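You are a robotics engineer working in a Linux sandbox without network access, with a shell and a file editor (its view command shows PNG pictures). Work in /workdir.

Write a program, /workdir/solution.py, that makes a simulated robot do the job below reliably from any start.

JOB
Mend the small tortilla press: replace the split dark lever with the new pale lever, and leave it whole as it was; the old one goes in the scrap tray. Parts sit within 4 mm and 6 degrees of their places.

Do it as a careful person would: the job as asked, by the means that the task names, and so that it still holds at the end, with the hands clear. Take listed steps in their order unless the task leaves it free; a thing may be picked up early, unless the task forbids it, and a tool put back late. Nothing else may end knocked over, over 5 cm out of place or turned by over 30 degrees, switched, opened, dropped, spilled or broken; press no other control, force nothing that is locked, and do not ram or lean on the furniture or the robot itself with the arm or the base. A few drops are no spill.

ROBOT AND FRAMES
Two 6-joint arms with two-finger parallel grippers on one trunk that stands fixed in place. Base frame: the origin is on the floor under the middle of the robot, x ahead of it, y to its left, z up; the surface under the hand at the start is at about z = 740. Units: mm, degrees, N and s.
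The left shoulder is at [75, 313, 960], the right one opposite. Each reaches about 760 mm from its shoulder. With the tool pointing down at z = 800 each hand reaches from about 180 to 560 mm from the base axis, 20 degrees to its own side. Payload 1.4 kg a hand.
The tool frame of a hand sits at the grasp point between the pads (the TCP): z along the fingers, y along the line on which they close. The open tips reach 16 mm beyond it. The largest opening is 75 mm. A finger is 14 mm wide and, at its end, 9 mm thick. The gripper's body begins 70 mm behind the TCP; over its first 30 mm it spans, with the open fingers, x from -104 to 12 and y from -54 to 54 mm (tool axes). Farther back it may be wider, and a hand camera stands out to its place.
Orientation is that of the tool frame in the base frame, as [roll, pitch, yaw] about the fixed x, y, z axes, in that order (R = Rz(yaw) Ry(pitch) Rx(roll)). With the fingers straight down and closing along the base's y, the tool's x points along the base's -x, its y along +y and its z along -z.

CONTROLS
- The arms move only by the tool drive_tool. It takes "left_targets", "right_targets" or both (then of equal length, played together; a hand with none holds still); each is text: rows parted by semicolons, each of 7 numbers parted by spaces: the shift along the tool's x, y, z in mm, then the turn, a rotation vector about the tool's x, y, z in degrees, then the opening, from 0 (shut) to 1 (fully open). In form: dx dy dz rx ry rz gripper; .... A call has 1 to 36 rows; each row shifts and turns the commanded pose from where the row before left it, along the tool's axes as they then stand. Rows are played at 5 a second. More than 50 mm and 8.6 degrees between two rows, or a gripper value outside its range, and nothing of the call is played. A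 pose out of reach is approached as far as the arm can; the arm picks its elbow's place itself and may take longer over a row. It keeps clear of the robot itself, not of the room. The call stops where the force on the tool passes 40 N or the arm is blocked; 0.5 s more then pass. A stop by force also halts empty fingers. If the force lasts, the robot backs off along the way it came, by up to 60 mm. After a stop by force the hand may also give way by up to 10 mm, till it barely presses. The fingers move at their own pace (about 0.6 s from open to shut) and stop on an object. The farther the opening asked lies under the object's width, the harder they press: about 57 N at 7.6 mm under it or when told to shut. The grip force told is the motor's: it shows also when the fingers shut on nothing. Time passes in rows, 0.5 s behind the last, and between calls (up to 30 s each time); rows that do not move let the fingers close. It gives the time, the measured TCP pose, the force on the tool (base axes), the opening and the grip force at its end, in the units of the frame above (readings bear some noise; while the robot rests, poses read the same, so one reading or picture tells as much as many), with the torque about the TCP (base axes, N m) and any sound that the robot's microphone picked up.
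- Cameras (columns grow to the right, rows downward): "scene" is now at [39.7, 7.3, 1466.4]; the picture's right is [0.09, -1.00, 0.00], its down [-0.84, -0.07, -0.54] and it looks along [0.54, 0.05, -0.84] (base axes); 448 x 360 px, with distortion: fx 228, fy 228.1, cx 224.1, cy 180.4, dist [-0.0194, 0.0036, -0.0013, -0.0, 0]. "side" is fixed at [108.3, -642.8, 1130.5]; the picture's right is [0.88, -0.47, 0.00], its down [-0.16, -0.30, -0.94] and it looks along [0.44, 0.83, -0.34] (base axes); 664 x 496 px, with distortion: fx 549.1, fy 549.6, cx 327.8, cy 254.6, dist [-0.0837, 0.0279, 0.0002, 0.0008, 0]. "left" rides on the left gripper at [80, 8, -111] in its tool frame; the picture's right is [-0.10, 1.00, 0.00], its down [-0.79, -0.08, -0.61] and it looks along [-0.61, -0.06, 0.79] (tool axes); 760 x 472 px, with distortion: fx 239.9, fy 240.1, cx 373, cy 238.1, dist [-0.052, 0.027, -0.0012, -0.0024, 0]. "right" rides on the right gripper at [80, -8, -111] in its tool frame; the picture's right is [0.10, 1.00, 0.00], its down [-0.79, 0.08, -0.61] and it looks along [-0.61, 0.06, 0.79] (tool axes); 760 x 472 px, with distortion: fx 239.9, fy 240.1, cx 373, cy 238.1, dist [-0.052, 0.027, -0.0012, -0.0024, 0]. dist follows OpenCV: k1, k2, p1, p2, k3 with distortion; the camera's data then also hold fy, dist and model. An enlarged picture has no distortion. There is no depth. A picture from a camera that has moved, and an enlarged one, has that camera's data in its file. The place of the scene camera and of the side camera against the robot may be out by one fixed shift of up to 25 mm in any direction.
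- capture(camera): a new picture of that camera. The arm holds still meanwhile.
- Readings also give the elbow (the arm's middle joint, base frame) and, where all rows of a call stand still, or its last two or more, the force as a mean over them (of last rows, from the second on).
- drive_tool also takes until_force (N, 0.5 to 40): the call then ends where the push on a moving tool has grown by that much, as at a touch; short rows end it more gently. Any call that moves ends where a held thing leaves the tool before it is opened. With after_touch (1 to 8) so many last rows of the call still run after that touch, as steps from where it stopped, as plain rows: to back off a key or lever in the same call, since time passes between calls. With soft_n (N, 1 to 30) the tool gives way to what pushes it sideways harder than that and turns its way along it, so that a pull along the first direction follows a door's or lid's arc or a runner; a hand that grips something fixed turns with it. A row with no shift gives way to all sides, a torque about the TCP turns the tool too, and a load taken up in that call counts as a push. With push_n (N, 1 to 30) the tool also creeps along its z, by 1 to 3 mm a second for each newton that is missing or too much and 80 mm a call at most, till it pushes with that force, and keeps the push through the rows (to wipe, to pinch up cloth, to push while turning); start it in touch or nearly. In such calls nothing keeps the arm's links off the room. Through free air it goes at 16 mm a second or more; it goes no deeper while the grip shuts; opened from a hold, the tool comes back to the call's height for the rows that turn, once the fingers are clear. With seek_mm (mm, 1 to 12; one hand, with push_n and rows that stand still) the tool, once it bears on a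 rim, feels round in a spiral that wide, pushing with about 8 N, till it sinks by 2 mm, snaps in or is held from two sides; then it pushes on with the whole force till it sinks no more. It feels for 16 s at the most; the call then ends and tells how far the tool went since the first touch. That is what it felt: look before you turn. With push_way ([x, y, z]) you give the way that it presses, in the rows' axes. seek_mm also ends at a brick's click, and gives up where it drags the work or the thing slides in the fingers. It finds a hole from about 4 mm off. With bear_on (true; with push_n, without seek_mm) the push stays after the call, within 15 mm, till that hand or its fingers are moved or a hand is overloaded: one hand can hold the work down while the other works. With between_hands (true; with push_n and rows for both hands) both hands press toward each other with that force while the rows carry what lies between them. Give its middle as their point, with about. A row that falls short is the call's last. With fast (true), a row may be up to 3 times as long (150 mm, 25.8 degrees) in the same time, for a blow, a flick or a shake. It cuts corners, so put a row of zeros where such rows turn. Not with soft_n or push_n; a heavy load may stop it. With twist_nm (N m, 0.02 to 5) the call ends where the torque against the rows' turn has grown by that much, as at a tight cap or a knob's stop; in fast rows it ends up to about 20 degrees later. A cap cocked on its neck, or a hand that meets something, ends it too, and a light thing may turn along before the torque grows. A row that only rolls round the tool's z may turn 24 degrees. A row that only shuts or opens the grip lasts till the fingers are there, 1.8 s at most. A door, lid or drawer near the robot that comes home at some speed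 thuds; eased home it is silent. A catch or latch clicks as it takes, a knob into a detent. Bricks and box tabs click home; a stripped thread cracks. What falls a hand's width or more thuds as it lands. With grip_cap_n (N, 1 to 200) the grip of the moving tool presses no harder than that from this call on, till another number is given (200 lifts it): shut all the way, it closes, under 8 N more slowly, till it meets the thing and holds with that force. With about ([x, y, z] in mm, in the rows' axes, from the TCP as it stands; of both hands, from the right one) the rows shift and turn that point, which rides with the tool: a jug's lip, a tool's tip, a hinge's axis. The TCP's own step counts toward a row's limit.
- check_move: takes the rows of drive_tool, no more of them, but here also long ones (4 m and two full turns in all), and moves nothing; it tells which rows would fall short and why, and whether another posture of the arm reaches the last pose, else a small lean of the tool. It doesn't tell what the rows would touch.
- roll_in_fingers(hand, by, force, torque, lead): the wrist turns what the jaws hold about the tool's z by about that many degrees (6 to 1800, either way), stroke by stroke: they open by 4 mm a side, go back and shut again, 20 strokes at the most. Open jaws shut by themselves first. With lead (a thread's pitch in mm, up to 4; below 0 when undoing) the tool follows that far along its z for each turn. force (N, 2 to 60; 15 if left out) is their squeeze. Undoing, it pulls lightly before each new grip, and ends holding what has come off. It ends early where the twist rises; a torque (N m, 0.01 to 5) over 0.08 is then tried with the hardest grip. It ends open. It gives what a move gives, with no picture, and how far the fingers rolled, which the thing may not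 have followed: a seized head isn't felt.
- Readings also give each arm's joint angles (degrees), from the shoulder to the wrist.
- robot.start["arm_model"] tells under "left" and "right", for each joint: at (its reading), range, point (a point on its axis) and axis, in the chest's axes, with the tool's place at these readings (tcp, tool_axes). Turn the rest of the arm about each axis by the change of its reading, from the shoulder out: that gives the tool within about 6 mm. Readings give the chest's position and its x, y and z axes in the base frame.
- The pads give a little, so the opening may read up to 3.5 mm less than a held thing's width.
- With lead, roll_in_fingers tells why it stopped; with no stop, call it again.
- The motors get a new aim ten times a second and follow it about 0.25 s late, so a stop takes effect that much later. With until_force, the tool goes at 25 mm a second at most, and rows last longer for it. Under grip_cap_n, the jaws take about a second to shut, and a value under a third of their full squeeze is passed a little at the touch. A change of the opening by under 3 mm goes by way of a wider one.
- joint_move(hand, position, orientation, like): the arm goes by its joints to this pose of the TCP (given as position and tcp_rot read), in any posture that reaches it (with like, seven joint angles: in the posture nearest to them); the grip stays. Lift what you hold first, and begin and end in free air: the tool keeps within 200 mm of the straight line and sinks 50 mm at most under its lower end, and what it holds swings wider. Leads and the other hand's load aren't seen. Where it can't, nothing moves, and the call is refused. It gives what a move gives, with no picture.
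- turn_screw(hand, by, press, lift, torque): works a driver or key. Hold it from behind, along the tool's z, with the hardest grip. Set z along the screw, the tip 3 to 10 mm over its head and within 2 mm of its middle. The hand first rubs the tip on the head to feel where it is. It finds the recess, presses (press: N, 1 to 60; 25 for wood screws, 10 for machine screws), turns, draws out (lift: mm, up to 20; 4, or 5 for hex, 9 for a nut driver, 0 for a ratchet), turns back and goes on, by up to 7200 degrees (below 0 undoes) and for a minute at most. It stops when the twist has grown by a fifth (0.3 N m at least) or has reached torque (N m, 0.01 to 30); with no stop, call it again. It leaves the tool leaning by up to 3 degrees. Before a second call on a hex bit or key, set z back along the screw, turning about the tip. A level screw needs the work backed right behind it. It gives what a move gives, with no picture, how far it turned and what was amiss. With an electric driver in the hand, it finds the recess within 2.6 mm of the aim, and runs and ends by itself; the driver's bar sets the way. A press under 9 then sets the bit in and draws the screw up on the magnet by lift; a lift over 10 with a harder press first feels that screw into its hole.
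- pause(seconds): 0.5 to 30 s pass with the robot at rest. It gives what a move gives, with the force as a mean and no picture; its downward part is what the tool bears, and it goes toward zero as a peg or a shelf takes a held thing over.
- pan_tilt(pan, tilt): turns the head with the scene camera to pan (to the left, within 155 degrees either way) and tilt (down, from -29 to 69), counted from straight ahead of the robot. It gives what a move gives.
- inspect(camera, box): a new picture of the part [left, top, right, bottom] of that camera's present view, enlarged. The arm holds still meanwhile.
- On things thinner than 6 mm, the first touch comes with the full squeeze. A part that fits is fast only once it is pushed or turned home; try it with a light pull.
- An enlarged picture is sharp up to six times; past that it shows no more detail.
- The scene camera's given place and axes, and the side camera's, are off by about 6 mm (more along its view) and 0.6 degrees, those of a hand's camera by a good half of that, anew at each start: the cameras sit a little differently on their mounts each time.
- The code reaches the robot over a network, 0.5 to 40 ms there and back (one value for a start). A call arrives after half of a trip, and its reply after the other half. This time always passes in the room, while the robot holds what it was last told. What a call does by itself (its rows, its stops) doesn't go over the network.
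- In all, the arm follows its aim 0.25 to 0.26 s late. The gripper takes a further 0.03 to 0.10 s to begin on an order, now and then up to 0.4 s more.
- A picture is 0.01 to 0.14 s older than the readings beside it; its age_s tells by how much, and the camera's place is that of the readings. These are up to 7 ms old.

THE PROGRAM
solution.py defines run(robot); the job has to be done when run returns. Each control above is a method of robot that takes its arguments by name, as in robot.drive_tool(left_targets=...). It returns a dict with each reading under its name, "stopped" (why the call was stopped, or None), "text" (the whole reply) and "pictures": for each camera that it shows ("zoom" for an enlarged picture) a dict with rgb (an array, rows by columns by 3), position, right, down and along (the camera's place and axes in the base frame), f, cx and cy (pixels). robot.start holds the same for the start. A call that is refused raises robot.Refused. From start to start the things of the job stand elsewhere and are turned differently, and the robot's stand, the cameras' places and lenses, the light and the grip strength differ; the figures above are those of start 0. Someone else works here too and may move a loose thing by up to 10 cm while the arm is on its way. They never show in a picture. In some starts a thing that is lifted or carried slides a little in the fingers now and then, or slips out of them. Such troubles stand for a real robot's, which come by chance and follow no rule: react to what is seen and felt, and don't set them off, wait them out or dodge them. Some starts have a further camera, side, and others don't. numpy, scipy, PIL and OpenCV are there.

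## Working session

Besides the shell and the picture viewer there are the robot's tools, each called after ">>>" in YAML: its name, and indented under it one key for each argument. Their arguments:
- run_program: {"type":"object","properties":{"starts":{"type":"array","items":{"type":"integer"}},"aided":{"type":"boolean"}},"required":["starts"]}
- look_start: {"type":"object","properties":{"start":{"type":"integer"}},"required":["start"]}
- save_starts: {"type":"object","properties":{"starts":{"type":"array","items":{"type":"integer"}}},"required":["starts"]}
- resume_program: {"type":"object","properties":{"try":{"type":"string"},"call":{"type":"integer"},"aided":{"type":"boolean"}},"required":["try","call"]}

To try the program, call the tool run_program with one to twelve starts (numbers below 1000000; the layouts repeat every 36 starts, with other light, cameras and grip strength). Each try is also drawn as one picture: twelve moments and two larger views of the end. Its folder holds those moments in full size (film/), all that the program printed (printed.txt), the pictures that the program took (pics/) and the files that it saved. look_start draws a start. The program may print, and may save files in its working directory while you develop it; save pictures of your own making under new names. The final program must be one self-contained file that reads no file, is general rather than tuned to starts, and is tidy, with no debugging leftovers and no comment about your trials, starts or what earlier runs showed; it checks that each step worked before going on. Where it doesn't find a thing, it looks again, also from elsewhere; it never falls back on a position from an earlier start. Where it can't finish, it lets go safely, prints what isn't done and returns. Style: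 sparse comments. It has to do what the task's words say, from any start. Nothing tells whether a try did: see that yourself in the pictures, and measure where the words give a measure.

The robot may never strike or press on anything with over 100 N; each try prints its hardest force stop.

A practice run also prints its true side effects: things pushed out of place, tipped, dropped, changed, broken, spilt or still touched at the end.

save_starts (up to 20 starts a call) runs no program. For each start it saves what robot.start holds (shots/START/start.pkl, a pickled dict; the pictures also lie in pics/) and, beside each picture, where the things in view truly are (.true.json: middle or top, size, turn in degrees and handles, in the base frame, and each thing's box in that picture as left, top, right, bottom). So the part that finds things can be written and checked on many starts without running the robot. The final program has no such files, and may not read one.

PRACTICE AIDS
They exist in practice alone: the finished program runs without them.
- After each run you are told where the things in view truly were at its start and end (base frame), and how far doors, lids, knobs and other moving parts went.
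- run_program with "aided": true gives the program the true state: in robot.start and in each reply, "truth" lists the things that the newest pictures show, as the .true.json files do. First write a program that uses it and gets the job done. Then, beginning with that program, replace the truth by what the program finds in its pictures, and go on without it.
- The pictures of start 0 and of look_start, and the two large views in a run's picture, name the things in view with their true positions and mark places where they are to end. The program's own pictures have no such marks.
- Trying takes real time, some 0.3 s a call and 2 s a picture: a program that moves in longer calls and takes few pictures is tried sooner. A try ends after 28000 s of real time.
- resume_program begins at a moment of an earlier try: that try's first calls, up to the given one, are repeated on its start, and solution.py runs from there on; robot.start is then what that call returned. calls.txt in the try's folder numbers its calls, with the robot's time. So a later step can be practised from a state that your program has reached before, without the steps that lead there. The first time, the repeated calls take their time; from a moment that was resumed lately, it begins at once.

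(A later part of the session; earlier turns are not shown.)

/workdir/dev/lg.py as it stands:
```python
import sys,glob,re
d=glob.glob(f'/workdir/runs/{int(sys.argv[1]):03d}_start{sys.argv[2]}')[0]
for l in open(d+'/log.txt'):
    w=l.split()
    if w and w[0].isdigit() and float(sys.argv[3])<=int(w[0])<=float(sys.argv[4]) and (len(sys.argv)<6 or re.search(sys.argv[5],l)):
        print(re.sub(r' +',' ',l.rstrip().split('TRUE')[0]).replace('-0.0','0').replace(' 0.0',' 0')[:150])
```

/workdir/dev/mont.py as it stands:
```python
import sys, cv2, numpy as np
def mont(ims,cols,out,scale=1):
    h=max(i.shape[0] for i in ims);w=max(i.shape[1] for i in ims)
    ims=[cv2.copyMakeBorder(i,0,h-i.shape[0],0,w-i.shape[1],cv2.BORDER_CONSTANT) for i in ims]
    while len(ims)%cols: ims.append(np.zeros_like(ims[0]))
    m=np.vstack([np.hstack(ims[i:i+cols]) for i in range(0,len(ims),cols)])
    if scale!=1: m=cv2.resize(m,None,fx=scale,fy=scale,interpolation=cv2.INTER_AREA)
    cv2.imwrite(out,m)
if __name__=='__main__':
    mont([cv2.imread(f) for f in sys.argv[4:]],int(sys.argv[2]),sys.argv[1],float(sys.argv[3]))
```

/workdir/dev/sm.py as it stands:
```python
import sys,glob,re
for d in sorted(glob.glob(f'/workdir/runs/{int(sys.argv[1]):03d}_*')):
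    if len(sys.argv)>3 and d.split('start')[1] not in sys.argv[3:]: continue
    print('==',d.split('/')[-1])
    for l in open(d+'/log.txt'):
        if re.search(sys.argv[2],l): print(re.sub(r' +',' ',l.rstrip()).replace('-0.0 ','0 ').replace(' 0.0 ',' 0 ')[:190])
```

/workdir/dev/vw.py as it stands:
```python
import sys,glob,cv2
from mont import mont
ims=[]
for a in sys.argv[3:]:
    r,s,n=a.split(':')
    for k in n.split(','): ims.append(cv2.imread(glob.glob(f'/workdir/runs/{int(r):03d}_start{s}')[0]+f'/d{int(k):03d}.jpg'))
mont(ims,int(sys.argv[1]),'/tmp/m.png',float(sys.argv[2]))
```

>>> run_program:
  starts: [2,7,11,26,6,9,10,12,13,14]
  aided: true

```text
start 2: the program ran to its end; ended at 399 s after 229 calls; force stops 0; side effects: none; picture: runs/025_start2/film.png
truly, at the start (base frame, mm): small tortilla press middle [336.0, 95.0, 798.0], turned -125.0 degrees; new pale lever middle [329.0, -152.0, 754.0], turned -4.0 degrees; red-knobbed pivot pin middle [398.0, 198.0, 838.0], turned -125.0 degrees; split dark lever middle [327.0, 83.0, 838.0], turned -125.0 degrees; mend tray top [362.0, -250.0, 744.0], turned -90.0 degrees; small tortilla press lid middle [339.0, 103.0, 797.0], turned to -0.0 degrees (shut 0.0, open 105.0); scrap tray middle [362.0, -250.0, 757.0], turned -90.0 degrees; leaflet middle [655.0, 66.0, 873.0], turned -88.0 degrees
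truly, at the end (base frame, mm): small tortilla press middle [336.0, 95.0, 798.0], turned -125.0 degrees; new pale lever middle [327.0, 83.0, 838.0], turned -126.0 degrees; red-knobbed pivot pin middle [399.0, 198.0, 838.0], turned -125.0 degrees; split dark lever middle [358.0, -249.0, 758.0], turned 180.0 degrees; mend tray top [362.0, -250.0, 744.0], turned -90.0 degrees; scrap tray middle [362.0, -250.0, 757.0], turned -90.0 degrees; small tortilla press lid middle [339.0, 103.0, 797.0], turned to -0.0 degrees (shut 0.0, open 105.0)
truly, parts that move: small tortilla press lid turns from 0 (shut) to 105 (open) degrees: -0 at the start, -0 to -0 on the way, -0 at the end
t331 slide_pin the pin sticks

start 7: the program ran to its end; ended at 368 s after 189 calls; force stops 0; side effects: none; picture: runs/025_start7/film.png
truly, at the start (base frame, mm): small tortilla press middle [397.0, 5.0, 798.0], turned -104.0 degrees; new pale lever middle [446.0, -202.0, 754.0], turned 4.0 degrees; red-knobbed pivot pin middle [418.0, 123.0, 838.0], turned -104.0 degrees; split dark lever middle [393.0, -10.0, 838.0], turned -104.0 degrees; mend tray top [412.0, -300.0, 744.0], turned -90.0 degrees; small tortilla press lid middle [397.0, 13.0, 797.0], turned to -0.0 degrees (shut 0.0, open 105.0); scrap tray middle [412.0, -300.0, 757.0], turned -90.0 degrees
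truly, at the end (base frame, mm): small tortilla press middle [397.0, 5.0, 798.0], turned -104.0 degrees; new pale lever middle [389.0, -28.0, 832.0], turned -104.0 degrees; red-knobbed pivot pin middle [360.0, 138.0, 831.0], turned -106.0 degrees; split dark lever middle [406.0, -298.0, 758.0], turned 180.0 degrees; mend tray top [412.0, -300.0, 744.0], turned -90.0 degrees; small tortilla press lid middle [397.0, 13.0, 797.0], turned to -0.0 degrees (shut 0.0, open 105.0); scrap tray middle [412.0, -300.0, 757.0], turned -90.0 degrees; leaflet middle [736.0, -111.0, 873.0], turned -95.0 degrees
truly, parts that move: small tortilla press lid turns from 0 (shut) to 105 (open) degrees: -0 at the start, -0 to -0 on the way, -0 at the end
t295 look_at_pin the pale lever isn't between the cheeks
t322 look_at_pin the pale lever isn't between the cheeks
t345 look_at_pin the pale lever isn't between the cheeks
t368 look_at_pin the pale lever isn't between the cheeks
FAILED Trouble("the pale lever isn't between the cheeks") ['step:1340', 'drive_pin:1196', 'look_at_pin:1138', 'see_slot:1092']

start 11: the program ran to its end; ended at 366 s after 202 calls; force stops 0; side effects: none; picture: runs/025_start11/film.png
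truly, at the start (base frame, mm): small tortilla press middle [442.0, 5.0, 798.0], turned -56.0 degrees; new pale lever middle [517.0, -234.0, 754.0], turned 2.0 degrees; red-knobbed pivot pin middle [368.0, 100.0, 838.0], turned -56.0 degrees; split dark lever middle [451.0, -8.0, 838.0], turned -56.0 degrees; mend tray top [462.0, -350.0, 744.0], turned -90.0 degrees; scrap tray middle [462.0, -350.0, 757.0], turned -90.0 degrees; small tortilla press lid middle [436.0, 11.0, 797.0], turned to -0.0 degrees (shut 0.0, open 105.0)
truly, at the end (base frame, mm): small tortilla press middle [442.0, 5.0, 798.0], turned -56.0 degrees; new pale lever middle [451.0, -8.0, 838.0], turned -56.0 degrees; red-knobbed pivot pin middle [367.0, 99.0, 838.0], turned -56.0 degrees; split dark lever middle [459.0, -347.0, 758.0], turned 180.0 degrees; mend tray top [462.0, -350.0, 744.0], turned -90.0 degrees; scrap tray middle [462.0, -350.0, 757.0], turned -90.0 degrees
truly, parts that move: small tortilla press lid turns from 0 (shut) to 105 (open) degrees: -0 at the start, -0 to -0 on the way, -0 at the end
t175 hunt the pale lever isn't to be seen

start 26: the program ran to its end; ended at 453 s after 256 calls; force stops 0; side effects: none; picture: runs/025_start26/film.png
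truly, at the start (base frame, mm): small tortilla press middle [392.0, 113.0, 798.0], turned -138.0 degrees; new pale lever middle [399.0, -107.0, 754.0], turned -1.0 degrees; red-knobbed pivot pin middle [476.0, 199.0, 838.0], turned -138.0 degrees; split dark lever middle [381.0, 102.0, 838.0], turned -138.0 degrees; mend tray top [412.0, -200.0, 744.0], turned -90.0 degrees; small tortilla press lid middle [397.0, 119.0, 797.0], turned to -0.0 degrees (shut 0.0, open 105.0); scrap tray middle [412.0, -200.0, 757.0], turned -90.0 degrees
truly, at the end (base frame, mm): small tortilla press middle [393.0, 112.0, 798.0], turned -139.0 degrees; new pale lever middle [382.0, 102.0, 838.0], turned -139.0 degrees; red-knobbed pivot pin middle [478.0, 197.0, 838.0], turned -139.0 degrees; split dark lever middle [409.0, -195.0, 758.0], turned 179.0 degrees; mend tray top [411.0, -194.0, 744.0], turned -91.0 degrees; scrap tray middle [411.0, -194.0, 757.0], turned -91.0 degrees; small tortilla press lid middle [398.0, 119.0, 797.0], turned to -0.0 degrees (shut 0.0, open 105.0)
truly, parts that move: small tortilla press lid turns from 0 (shut) to 105 (open) degrees: -0 at the start, -0 to -0 on the way, -0 at the end
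t374 slide_pin the pin sticks

start 6: the program ran to its end; ended at 197 s after 94 calls; force stops 0; side effects: none; picture: runs/025_start6/film.png
truly, at the start (base frame, mm): small tortilla press middle [486.0, 176.0, 798.0], turned -93.0 degrees; new pale lever middle [534.0, -15.0, 754.0], turned -2.0 degrees; red-knobbed pivot pin middle [483.0, 297.0, 838.0], turned -93.0 degrees; split dark lever middle [485.0, 161.0, 838.0], turned -93.0 degrees; mend tray top [512.0, -150.0, 744.0], turned -90.0 degrees; small tortilla press lid middle [484.0, 185.0, 797.0], turned to -0.0 degrees (shut 0.0, open 105.0); scrap tray middle [512.0, -150.0, 757.0], turned -90.0 degrees
truly, at the end (base frame, mm): small tortilla press middle [486.0, 176.0, 798.0], turned -93.0 degrees; new pale lever middle [534.0, -15.0, 754.0], turned -2.0 degrees; red-knobbed pivot pin middle [429.0, 300.0, 835.0], turned -93.0 degrees; split dark lever middle [378.0, 111.0, 754.0], turned -94.0 degrees; mend tray top [512.0, -150.0, 744.0], turned -90.0 degrees; small tortilla press lid middle [484.0, 185.0, 797.0], turned to -0.0 degrees (shut 0.0, open 105.0)
truly, parts that move: small tortilla press lid turns from 0 (shut) to 105 (open) degrees: -0 at the start, -0 to -0 on the way, -0 at the end
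t170 scrap the right arm fell short: stopped in row 9 (right hand): the held thing left the tool; the commanded pose is now the measured one
t180 move_lever no way found to move the dark lever
t188 move_lever no way found to move the dark lever
t197 move_lever no way found to move the dark lever
FAILED Trouble('no way found to move the dark lever') ['step:1348', 'move_lever:1319', 'plan_move:1456', 'plan_move:880']

start 9: the program ran to its end; ended at 395 s after 238 calls; force stops 0; side effects: none; picture: runs/025_start9/film.png
truly, at the start (base frame, mm): small tortilla press middle [496.0, 57.0, 798.0], turned -80.0 degrees; new pale lever middle [536.0, -139.0, 754.0], turned 4.0 degrees; red-knobbed pivot pin middle [466.0, 174.0, 838.0], turned -80.0 degrees; split dark lever middle [499.0, 42.0, 838.0], turned -80.0 degrees; mend tray top [512.0, -250.0, 744.0], turned -90.0 degrees; small tortilla press lid middle [492.0, 65.0, 797.0], turned to -0.0 degrees (shut 0.0, open 105.0); scrap tray middle [512.0, -250.0, 757.0], turned -90.0 degrees
truly, at the end (base frame, mm): small tortilla press middle [496.0, 57.0, 798.0], turned -80.0 degrees; new pale lever middle [500.0, 42.0, 838.0], turned -80.0 degrees; red-knobbed pivot pin middle [466.0, 174.0, 838.0], turned -79.0 degrees; split dark lever middle [520.0, -248.0, 758.0], turned 180.0 degrees; mend tray top [512.0, -250.0, 744.0], turned -90.0 degrees; scrap tray middle [512.0, -250.0, 757.0], turned -90.0 degrees
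truly, parts that move: small tortilla press lid turns from 0 (shut) to 105 (open) degrees: -0 at the start, -0 to -0 on the way, -0 at the end

start 10: the program ran to its end; ended at 416 s after 258 calls; force stops 0; side effects: none; picture: runs/025_start10/film.png
truly, at the start (base frame, mm): small tortilla press middle [562.0, 171.0, 798.0], turned -59.0 degrees; new pale lever middle [500.0, -68.0, 754.0], turned -6.0 degrees; red-knobbed pivot pin middle [493.0, 269.0, 838.0], turned -59.0 degrees; split dark lever middle [569.0, 157.0, 838.0], turned -59.0 degrees; mend tray top [512.0, -200.0, 744.0], turned -90.0 degrees; small tortilla press lid middle [556.0, 177.0, 797.0], turned to -0.0 degrees (shut 0.0, open 105.0); scrap tray middle [512.0, -200.0, 757.0], turned -90.0 degrees
truly, at the end (base frame, mm): small tortilla press middle [562.0, 171.0, 798.0], turned -59.0 degrees; new pale lever middle [569.0, 157.0, 838.0], turned -60.0 degrees; red-knobbed pivot pin middle [493.0, 269.0, 838.0], turned -59.0 degrees; split dark lever middle [511.0, -204.0, 758.0], turned -179.0 degrees; mend tray top [512.0, -200.0, 744.0], turned -90.0 degrees; scrap tray middle [512.0, -200.0, 757.0], turned -90.0 degrees
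truly, parts that move: small tortilla press lid turns from 0 (shut) to 105 (open) degrees: -0 at the start, -0 to -0 on the way, -0 at the end
t408 look_at_pin the pale lever isn't between the cheeks

start 12: the program ran to its end; ended at 325 s after 192 calls; force stops 0; side effects: none; picture: runs/025_start12/film.png
truly, at the start (base frame, mm): small tortilla press middle [369.0, 54.0, 798.0], turned -89.0 degrees; new pale lever middle [418.0, -159.0, 754.0], turned -171.0 degrees; red-knobbed pivot pin middle [358.0, 174.0, 838.0], turned -89.0 degrees; split dark lever middle [370.0, 39.0, 838.0], turned -89.0 degrees; mend tray top [412.0, -300.0, 744.0], turned -90.0 degrees; small tortilla press lid middle [367.0, 62.0, 797.0], turned to -0.0 degrees (shut 0.0, open 105.0); scrap tray middle [412.0, -300.0, 757.0], turned -90.0 degrees
truly, at the end (base frame, mm): small tortilla press middle [369.0, 54.0, 798.0], turned -89.0 degrees; new pale lever middle [369.0, 38.0, 838.0], turned -89.0 degrees; red-knobbed pivot pin middle [358.0, 174.0, 838.0], turned -89.0 degrees; split dark lever middle [420.0, -300.0, 758.0], turned -180.0 degrees; mend tray top [412.0, -300.0, 744.0], turned -90.0 degrees; scrap tray middle [412.0, -300.0, 757.0], turned -90.0 degrees
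truly, parts that move: small tortilla press lid turns from 0 (shut) to 105 (open) degrees: -0 at the start, -0 to -0 on the way, -0 at the end

start 13: the program ran to its end; ended at 392 s after 222 calls; force stops 0; side effects: none; picture: runs/025_start13/film.png
truly, at the start (base frame, mm): small tortilla press middle [537.0, 56.0, 798.0], turned -72.0 degrees; new pale lever middle [511.0, -180.0, 754.0], turned 172.0 degrees; red-knobbed pivot pin middle [492.0, 168.0, 838.0], turned -72.0 degrees; split dark lever middle [542.0, 41.0, 838.0], turned -72.0 degrees; mend tray top [512.0, -300.0, 744.0], turned -90.0 degrees; small tortilla press lid middle [533.0, 63.0, 797.0], turned to -0.0 degrees (shut 0.0, open 105.0); scrap tray middle [512.0, -300.0, 757.0], turned -90.0 degrees
truly, at the end (base frame, mm): small tortilla press middle [537.0, 56.0, 798.0], turned -72.0 degrees; new pale lever middle [542.0, 41.0, 838.0], turned -73.0 degrees; red-knobbed pivot pin middle [492.0, 167.0, 838.0], turned -73.0 degrees; split dark lever middle [512.0, -299.0, 758.0], turned 180.0 degrees; mend tray top [512.0, -300.0, 744.0], turned -90.0 degrees; scrap tray middle [512.0, -300.0, 757.0], turned -90.0 degrees
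truly, parts that move: small tortilla press lid turns from 0 (shut) to 105 (open) degrees: -0 at the start, -0 to -0 on the way, -0 at the end

start 14: the program ran to its end; ended at 405 s after 234 calls; force stops 0; side effects: none; picture: runs/025_start14/film.png
truly, at the start (base frame, mm): small tortilla press middle [434.0, 12.0, 798.0], turned -83.0 degrees; new pale lever middle [424.0, -182.0, 754.0], turned -3.0 degrees; red-knobbed pivot pin middle [410.0, 130.0, 838.0], turned -83.0 degrees; split dark lever middle [436.0, -3.0, 838.0], turned -83.0 degrees; mend tray top [412.0, -300.0, 744.0], turned -90.0 degrees; scrap tray middle [412.0, -300.0, 757.0], turned -90.0 degrees; small tortilla press lid middle [431.0, 20.0, 797.0], turned to -0.0 degrees (shut 0.0, open 105.0)
truly, at the end (base frame, mm): small tortilla press middle [435.0, 12.0, 798.0], turned -83.0 degrees; new pale lever middle [437.0, -3.0, 838.0], turned -83.0 degrees; red-knobbed pivot pin middle [411.0, 130.0, 838.0], turned -83.0 degrees; split dark lever middle [409.0, -302.0, 758.0], turned -180.0 degrees; mend tray top [412.0, -300.0, 744.0], turned -90.0 degrees; scrap tray middle [412.0, -300.0, 757.0], turned -90.0 degrees
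truly, parts that move: small tortilla press lid turns from 0 (shut) to 105 (open) degrees: -0 at the start, -0 to -0 on the way, -0 at the end
t274 slide_pin the pin sticks
t334 slide_pin the pin sticks
```

```bash
cd /workdir/dev && python3 lg.py 25 7 205 297 'plan|hold|bring|#.*new|seat|fork' | cut -c1-120; python3 lg.py 25 2 300 333 'settle|#|fork|fing'|tail -12;  python3 lg.py 25 26 340 375 'settle|#|fork|fing'|tail -12; python3 lg.py 25 14 245 336 'settle|fork|fing|!!'; python3 sm.py 25 'fork' 2 26 14 | tail -22
```

```text
 212 107 #21 new q0.88 c0.54 d 0.3 0 1.1 0.1 0.1 0
 212 107 hold [121. -0. 7.3] pitch 24.0 w 27.3 on press 313.6 -136.2 -33.7 0.1 -0.3 93.7
 212 107 seat left
 220 110 #22 new q0.89 c0.54 d -7.0 0.2 -0.2 0 -0.5 -0.1
 220 110 hold [128.1 0. 6.6] pitch 23.6 w 27.3 on press 11.7 5.3 46.0 -1.1 0.1 -16.2
 226 113 #23 new q0.90 c0.54 d 0 0.2 0.7 0 0.2 0
 226 113 hold [128.1 -0.1 6.2] pitch 23.7 w 27.3 on press 44.3 -1.8 4.2 -0.3 0.6 -16.0
 226 113 bring off [-0.9 -1.6 1.2]
 238 118 #24 new q0.90 c0.53 d 0.1 0.1 0.4 0 0.2 0
 238 118 hold [128. -0.2 6.2] pitch 23.9 w 27.3 on press 24.5 -0.8 2.4 0.7 -0.3 -5.5
 252 129 #25 new q0.90 c0.53 d -0.7 0 0 0 0 0
 252 129 hold [128.7 -0.3 6.1] pitch 23.9 w 27.3 on press 1.1 0.3 2.6 0.6 -0.2 0.1
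 263 139 #26 new q0.75 c0.53 d 0.2 -0.1 -0.4 0 -0.1 0
 263 139 hold [128.5 -0.1 6.3] pitch 23.8 w 27.3 on press 1.9 0.6 3.0 0.8 -0.4 0.2
 274 149 #27 new q0.89 c0.53 d 0 0.1 0.3 0 0.1 0
 274 149 hold [128.5 -0.2 6.2] pitch 23.9 w 27.3 on press 1.9 0.3 2.9 0.8 -0.2 0.1
 285 159 #28 new q0.89 c0.53 d -0.3 0 0.1 0 0 0
 285 159 hold [128.8 -0.3 6. ] pitch 23.9 w 27.3 on press 0.9 0.1 3.1 0.9 -0.2 0.3
 285 159 bring off [0.7 0. 2.1]
 295 165 #29 new q0.28 c0.16 d -3.7 -0.3 -0.1 0 0 0.1
 303 168 settle 1.3 [-0.1 1. -0.6] F [-0.4, -0.9, 0.8]
 303 169 #32 press q0.78 c0.32 d 0.3 -0.6 0.6 0.2 0 0
 307 170 fingers 0 22.7 18.8
 313 175 settle 2.9 [ 2.6 0.3 -1. ] F [0.8, 0.1, -0.2]
 313 176 #33 press q0.81 c0.37 d -0.7 -0.4 0.3 0 0.2 0.1
 317 179 settle 1.5 [ 1.3 0.3 -0.1] F [1.3, 0.1, -0.7]
 317 180 #34 press q0.81 c0.38 d -0.1 0 0.2 0.1 0 0
 322 183 settle 1.3 [ 1.1 -0.1 -0.3] F [1.1, 1.0, -0.7]
 322 184 #35 press q0.78 c0.55 d 0.5 -0.1 -0.2 0 -0.1 0.2
 325 186 settle 0.9 [ 0.8 -0.4 -0.2] F [-0.6, -0.4, -0.9]
 325 187 #36 press q0.79 c0.64 d 0.6 0.6 -0.1 0 -0.1 0.2
 332 192 settle 9.3 [ 7.6 -1.6 -4.7] F [1.7, -0.7, 1.7]
 340 181 settle 0.7 [-0.2 -0.5 -0.2] F [1.3, 0.8, -0.4]
 340 182 #35 press q0.83 c0.54 d -0.6 -0.6 -0.9 -0.4 -0.1 0.2
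 344 183 fingers 0 22.5 20.5
 349 188 settle 3.1 [ 2.7 -0.8 -0.6] F [1.4, -0.1, -1.5]
 349 189 #36 press q0.79 c0.58 d 0.5 1.1 0.5 0.1 -0.1 -0.3
 356 194 settle 1.9 [ 1.6 -0.2 -0.5] F [0.8, -0.6, -0.4]
 356 195 #37 press q0.80 c0.56 d 0.7 1.4 0.6 0.1 -0.1 -0.3
 362 199 settle 1.6 [ 1.3 0.1 -0.5] F [1.3, 0, -1.2]
 362 200 #38 press q0.81 c0.56 d 0.7 1.2 0.5 0.2 -0.1 -0.2
 368 204 settle 1.4 [ 0.6 -1. -0.4] F [0.6, 0.1, 0.6]
 368 205 #39 press q0.83 c0.56 d 1.3 1.5 0.5 0.4 -0.2 -0.3
 374 210 settle 6.4 [ 4.4 -2. -3.9] F [0.3, -0.5, 2.3]
 254 142 settle 1.1 [ 0.4 0.6 -0.6] F [-0.4, -0.1, 0.4]
 258 144 fingers 0 22.2 19.4
 264 149 settle 2.2 [ 1.6 1.4 -0.3] F [0.6, -0.7, -0.5]
 268 153 settle 1.7 [1.3 0.8 0.4] F [-1.6, 0.8, -0.2]
 275 159 settle 13.9 [12.7 3.2 -2.5] F [-1.0, 0, -0.5]
 275 159 !! slide_pin Trouble('the pin sticks')
 277 161 fingers 32.2 32.4 0
 278 162 fingers 54.0 54.4 0
 299 169 fork out 44.8 new 0.3 
 310 175 settle 0.8 [-0.1 0.3 0.5] F [-0.6, -0.7, 1.3]
 314 177 fingers 0 22.5 18.9
 317 180 settle 1.2 [0.7 0.7 0.7] F [0.4, -0.9, 2.1]
 321 184 settle 1.7 [1.3 0.1 1. ] F [0.6, 0.1, 0.4]
 328 190 settle 2.1 [ 1.9 0.4 -0.3] F [-1.2, 0.7, 0.1]
 335 196 settle 9.4 [ 8.1 2.2 -3.5] F [-2.7, 0.5, 3.6]
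 335 196 !! slide_pin Trouble('the pin sticks')
 93 46 fork out 57.4 old -0.1 TRUE pin [-57.4 -4. ]
 238 132 fork out 57.5 new 1.1 TRUE pin [-58.4 -5. ] new 1.7
 238 133 fork out 57.5 new 1.1 TRUE pin [-58.4 -5. ] new 1.7
 299 169 fork out 44.8 new 0.3 TRUE pin [-47.3 -2. ] new 0.6
 360 206 fork out 19.9 new 0 TRUE pin [-21. 0.] new -0.4
 396 230 fork out -0.6 new -0.8 TRUE pin [-0.9 0. ] new -0.4
== 025_start2
 56 19 fork out 0.8 old -0.1 TRUE pin [0.2 0. ]
 97 46 fork out 56.6 old -0.2 TRUE pin [-55.8 -4. ]
 223 112 fork out 56.4 new 6.3 TRUE pin [-56.4 -4. ] new 5.9
 252 132 fork out 56.3 new 1.3 TRUE pin [-56.4 -4. ] new 0.9
 286 157 fork out 56.3 new 0 TRUE pin [-56.4 -4. ] new -0.5
 286 158 fork out 56.3 new 0 TRUE pin [-56.4 -4. ] new -0.5
 354 202 fork out 17.5 new -0.1 TRUE pin [-17.6 0. ] new -0.5
 389 225 fork out 0 new -0.5 TRUE pin [1. 0.] new -0.5
== 025_start26
 55 19 fork out -0.3 old -0.2 TRUE pin [0.8 0. ]
 101 49 fork out 57.4 old -0.3 TRUE pin [-56.6 -4. ]
 321 170 fork out 57.6 new -0.4 TRUE pin [-56.6 -5. ] new 0.1
 321 171 fork out 57.6 new -0.4 TRUE pin [-56.6 -5. ] new 0.1
 396 220 fork out 18.6 new -0.4 TRUE pin [-19.7 0. ] new -0.6
 440 249 fork out -0.5 new -0.5 TRUE pin [0.1 0. ] new -0.6
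```

```bash
cd /workdir/dev && python3 lg.py 24 24 235 285 'plan|#|hunt|!!'|cut -c1-140; echo; python3 lg.py 25 11 150 205 'plan|#|hunt|!!'|cut -c1-140; echo; python3 lg.py 25 10 400 416 '#|hunt|!!'; echo; python3 lg.py 25 6 135 181 'plan|hold|hunt|!!|SOUND|STOP|fing'|cut -c1-140
```

```text
 243 129 plan left x 62.0 tw 180 p 24 from [584.2 -21. 754. ] 170 to [566.7 317.8 838. ] -101 True
 258 133 #25 new q0.97 c0.18 d -1.1 1.8 1.4 0 0.1 -0.2
 258 133 !! hunt Trouble("the pale lever isn't to be seen")
 272 140 hunt press [528.8 204.3 797.9] -101.0 [([534.0, 187.0, 798.0], -101.0)]
 272 140 hunt tray [ 521.8 -191.8 773. ] 0.8 [([512.0, -200.0, 757.0], -90.0)]
 272 140 hunt old [ 520.4 -196.6 754. ] -179.5 [([508.0, -203.0, 758.0], -180.0)]
 272 140 hunt new [453.7 -1.2 754. ] 170.3 [([441.0, -11.0, 754.0], 170.0)]
 272 140 plan left x 62.0 tw 180 p 24 from [586. -23.9 754. ] 170 to [566.3 319.2 838. ] -101 True

 150 79 #16 old q0.86 c0.39 d -0.3 0.2 -1.0 0 -0.3 0
 157 81 #17 old q0.91 c0.36 d 0 -0.3 -3.4 0 0.2 0
 157 81 #17 tray q0.88 c0.43 d -9.7 7.4 -5.3 0 0 0
 161 83 #18 old q0.91 c0.44 d 0.1 0 0.1 0 -0.1 0
 169 88 plan right x 120.0 tw 0 p 17 from [ 415.9 -245.9 754. ] 2 to [282.3 -62.2 754. ] -40 False
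 175 91 #19 new q0.08 c09 d -0.1 0.7 0.1 0 0 0.2
 175 91 #19 new q0.96 c0.61 d -15.1 1.9 -0.3 0 0 0.6
 175 91 !! hunt Trouble("the pale lever isn't to be seen")
 187 98 hunt press [454.9 -3.7 797.9] -55.4 [([442.0, 5.0, 798.0], -56.0)]
 187 98 hunt tray [ 486.7 -360.2 773. ] 180.0 [([462.0, -350.0, 757.0], -90.0)]
 187 98 hunt old [ 487.9 -359.9 754. ] 179.8 [([459.0, -347.0, 758.0], 180.0)]
 187 98 hunt new [ 501.6 -198.6 754. ] 6.8 [([471.0, -192.0, 754.0], 7.0)]
 187 98 plan right x 120.0 tw 0 p 17 from [ 368.2 -214.5 754. ] 7 to [ 306.3 -158.6 754. ] -20 False
 203 101 #21 new q0.92 c0.57 d -8.5 4.8 -0.8 0 0.2 -0.1

 408 254 #41 press q0.68 c0.79 d -1.3 0.1 -2.8 1.1 0.1 -0.8
 408 254 #41 new q0.48 c0.93 d -0.1 0.4 0.1 0 0 -0.2
 408 254 !! look_at_pin Trouble("the pale lever isn't between the cheeks")
 416 258 hunt press [539.7 171.9 797.9] -59.5 [([562.0, 171.0, 798.0], -59.0)]
 416 258 hunt tray [ 499.3 -195.8 773. ] -179.8 [([512.0, -200.0, 757.0], -90.0)]
 416 258 hunt old [ 500.3 -201.6 754. ] -179.2 [([511.0, -204.0, 758.0], -179.0)]

 164 80 fingers 0 27.7 54.3
 167 82 hold [122. -0. 7.5] pitch 22.8 w 27.7 on press 70.1 -164.6 -47.3 -0.9 0.1 5.3
 170 83 STOPPED stopped in row 9 (right hand): the held thing left the tool; the commanded pose is now the measured one time: 170.3 / left_p
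 170 83 !! scrap Trouble('the right arm fell short: stopped in row 9 (right hand): the held thing left the tool; the commanded pose is now t
 180 88 hunt press [472.8 202. 797.9] -93.3 [([486.0, 176.0, 798.0], -93.0)]
 180 88 hunt tray [ 511.4 -124.2 773. ] 0.3 [([512.0, -150.0, 757.0], -90.0)]
 180 88 hunt old [380. 136.5 754. ] -94.1 [([378.0, 111.0, 754.0], -94.0)]
 180 88 hunt new [534.3 9.2 754. ] -2.4 [([534.0, -15.0, 754.0], -2.0)]
 180 88 !! move_lever Trouble('no way found to move the dark lever')
```

```bash
cd /workdir/dev && python3 vw.py 2 0.9 24:24:25 25:11:19 25:10:41 25:7:22
```

```text
(no output)
```

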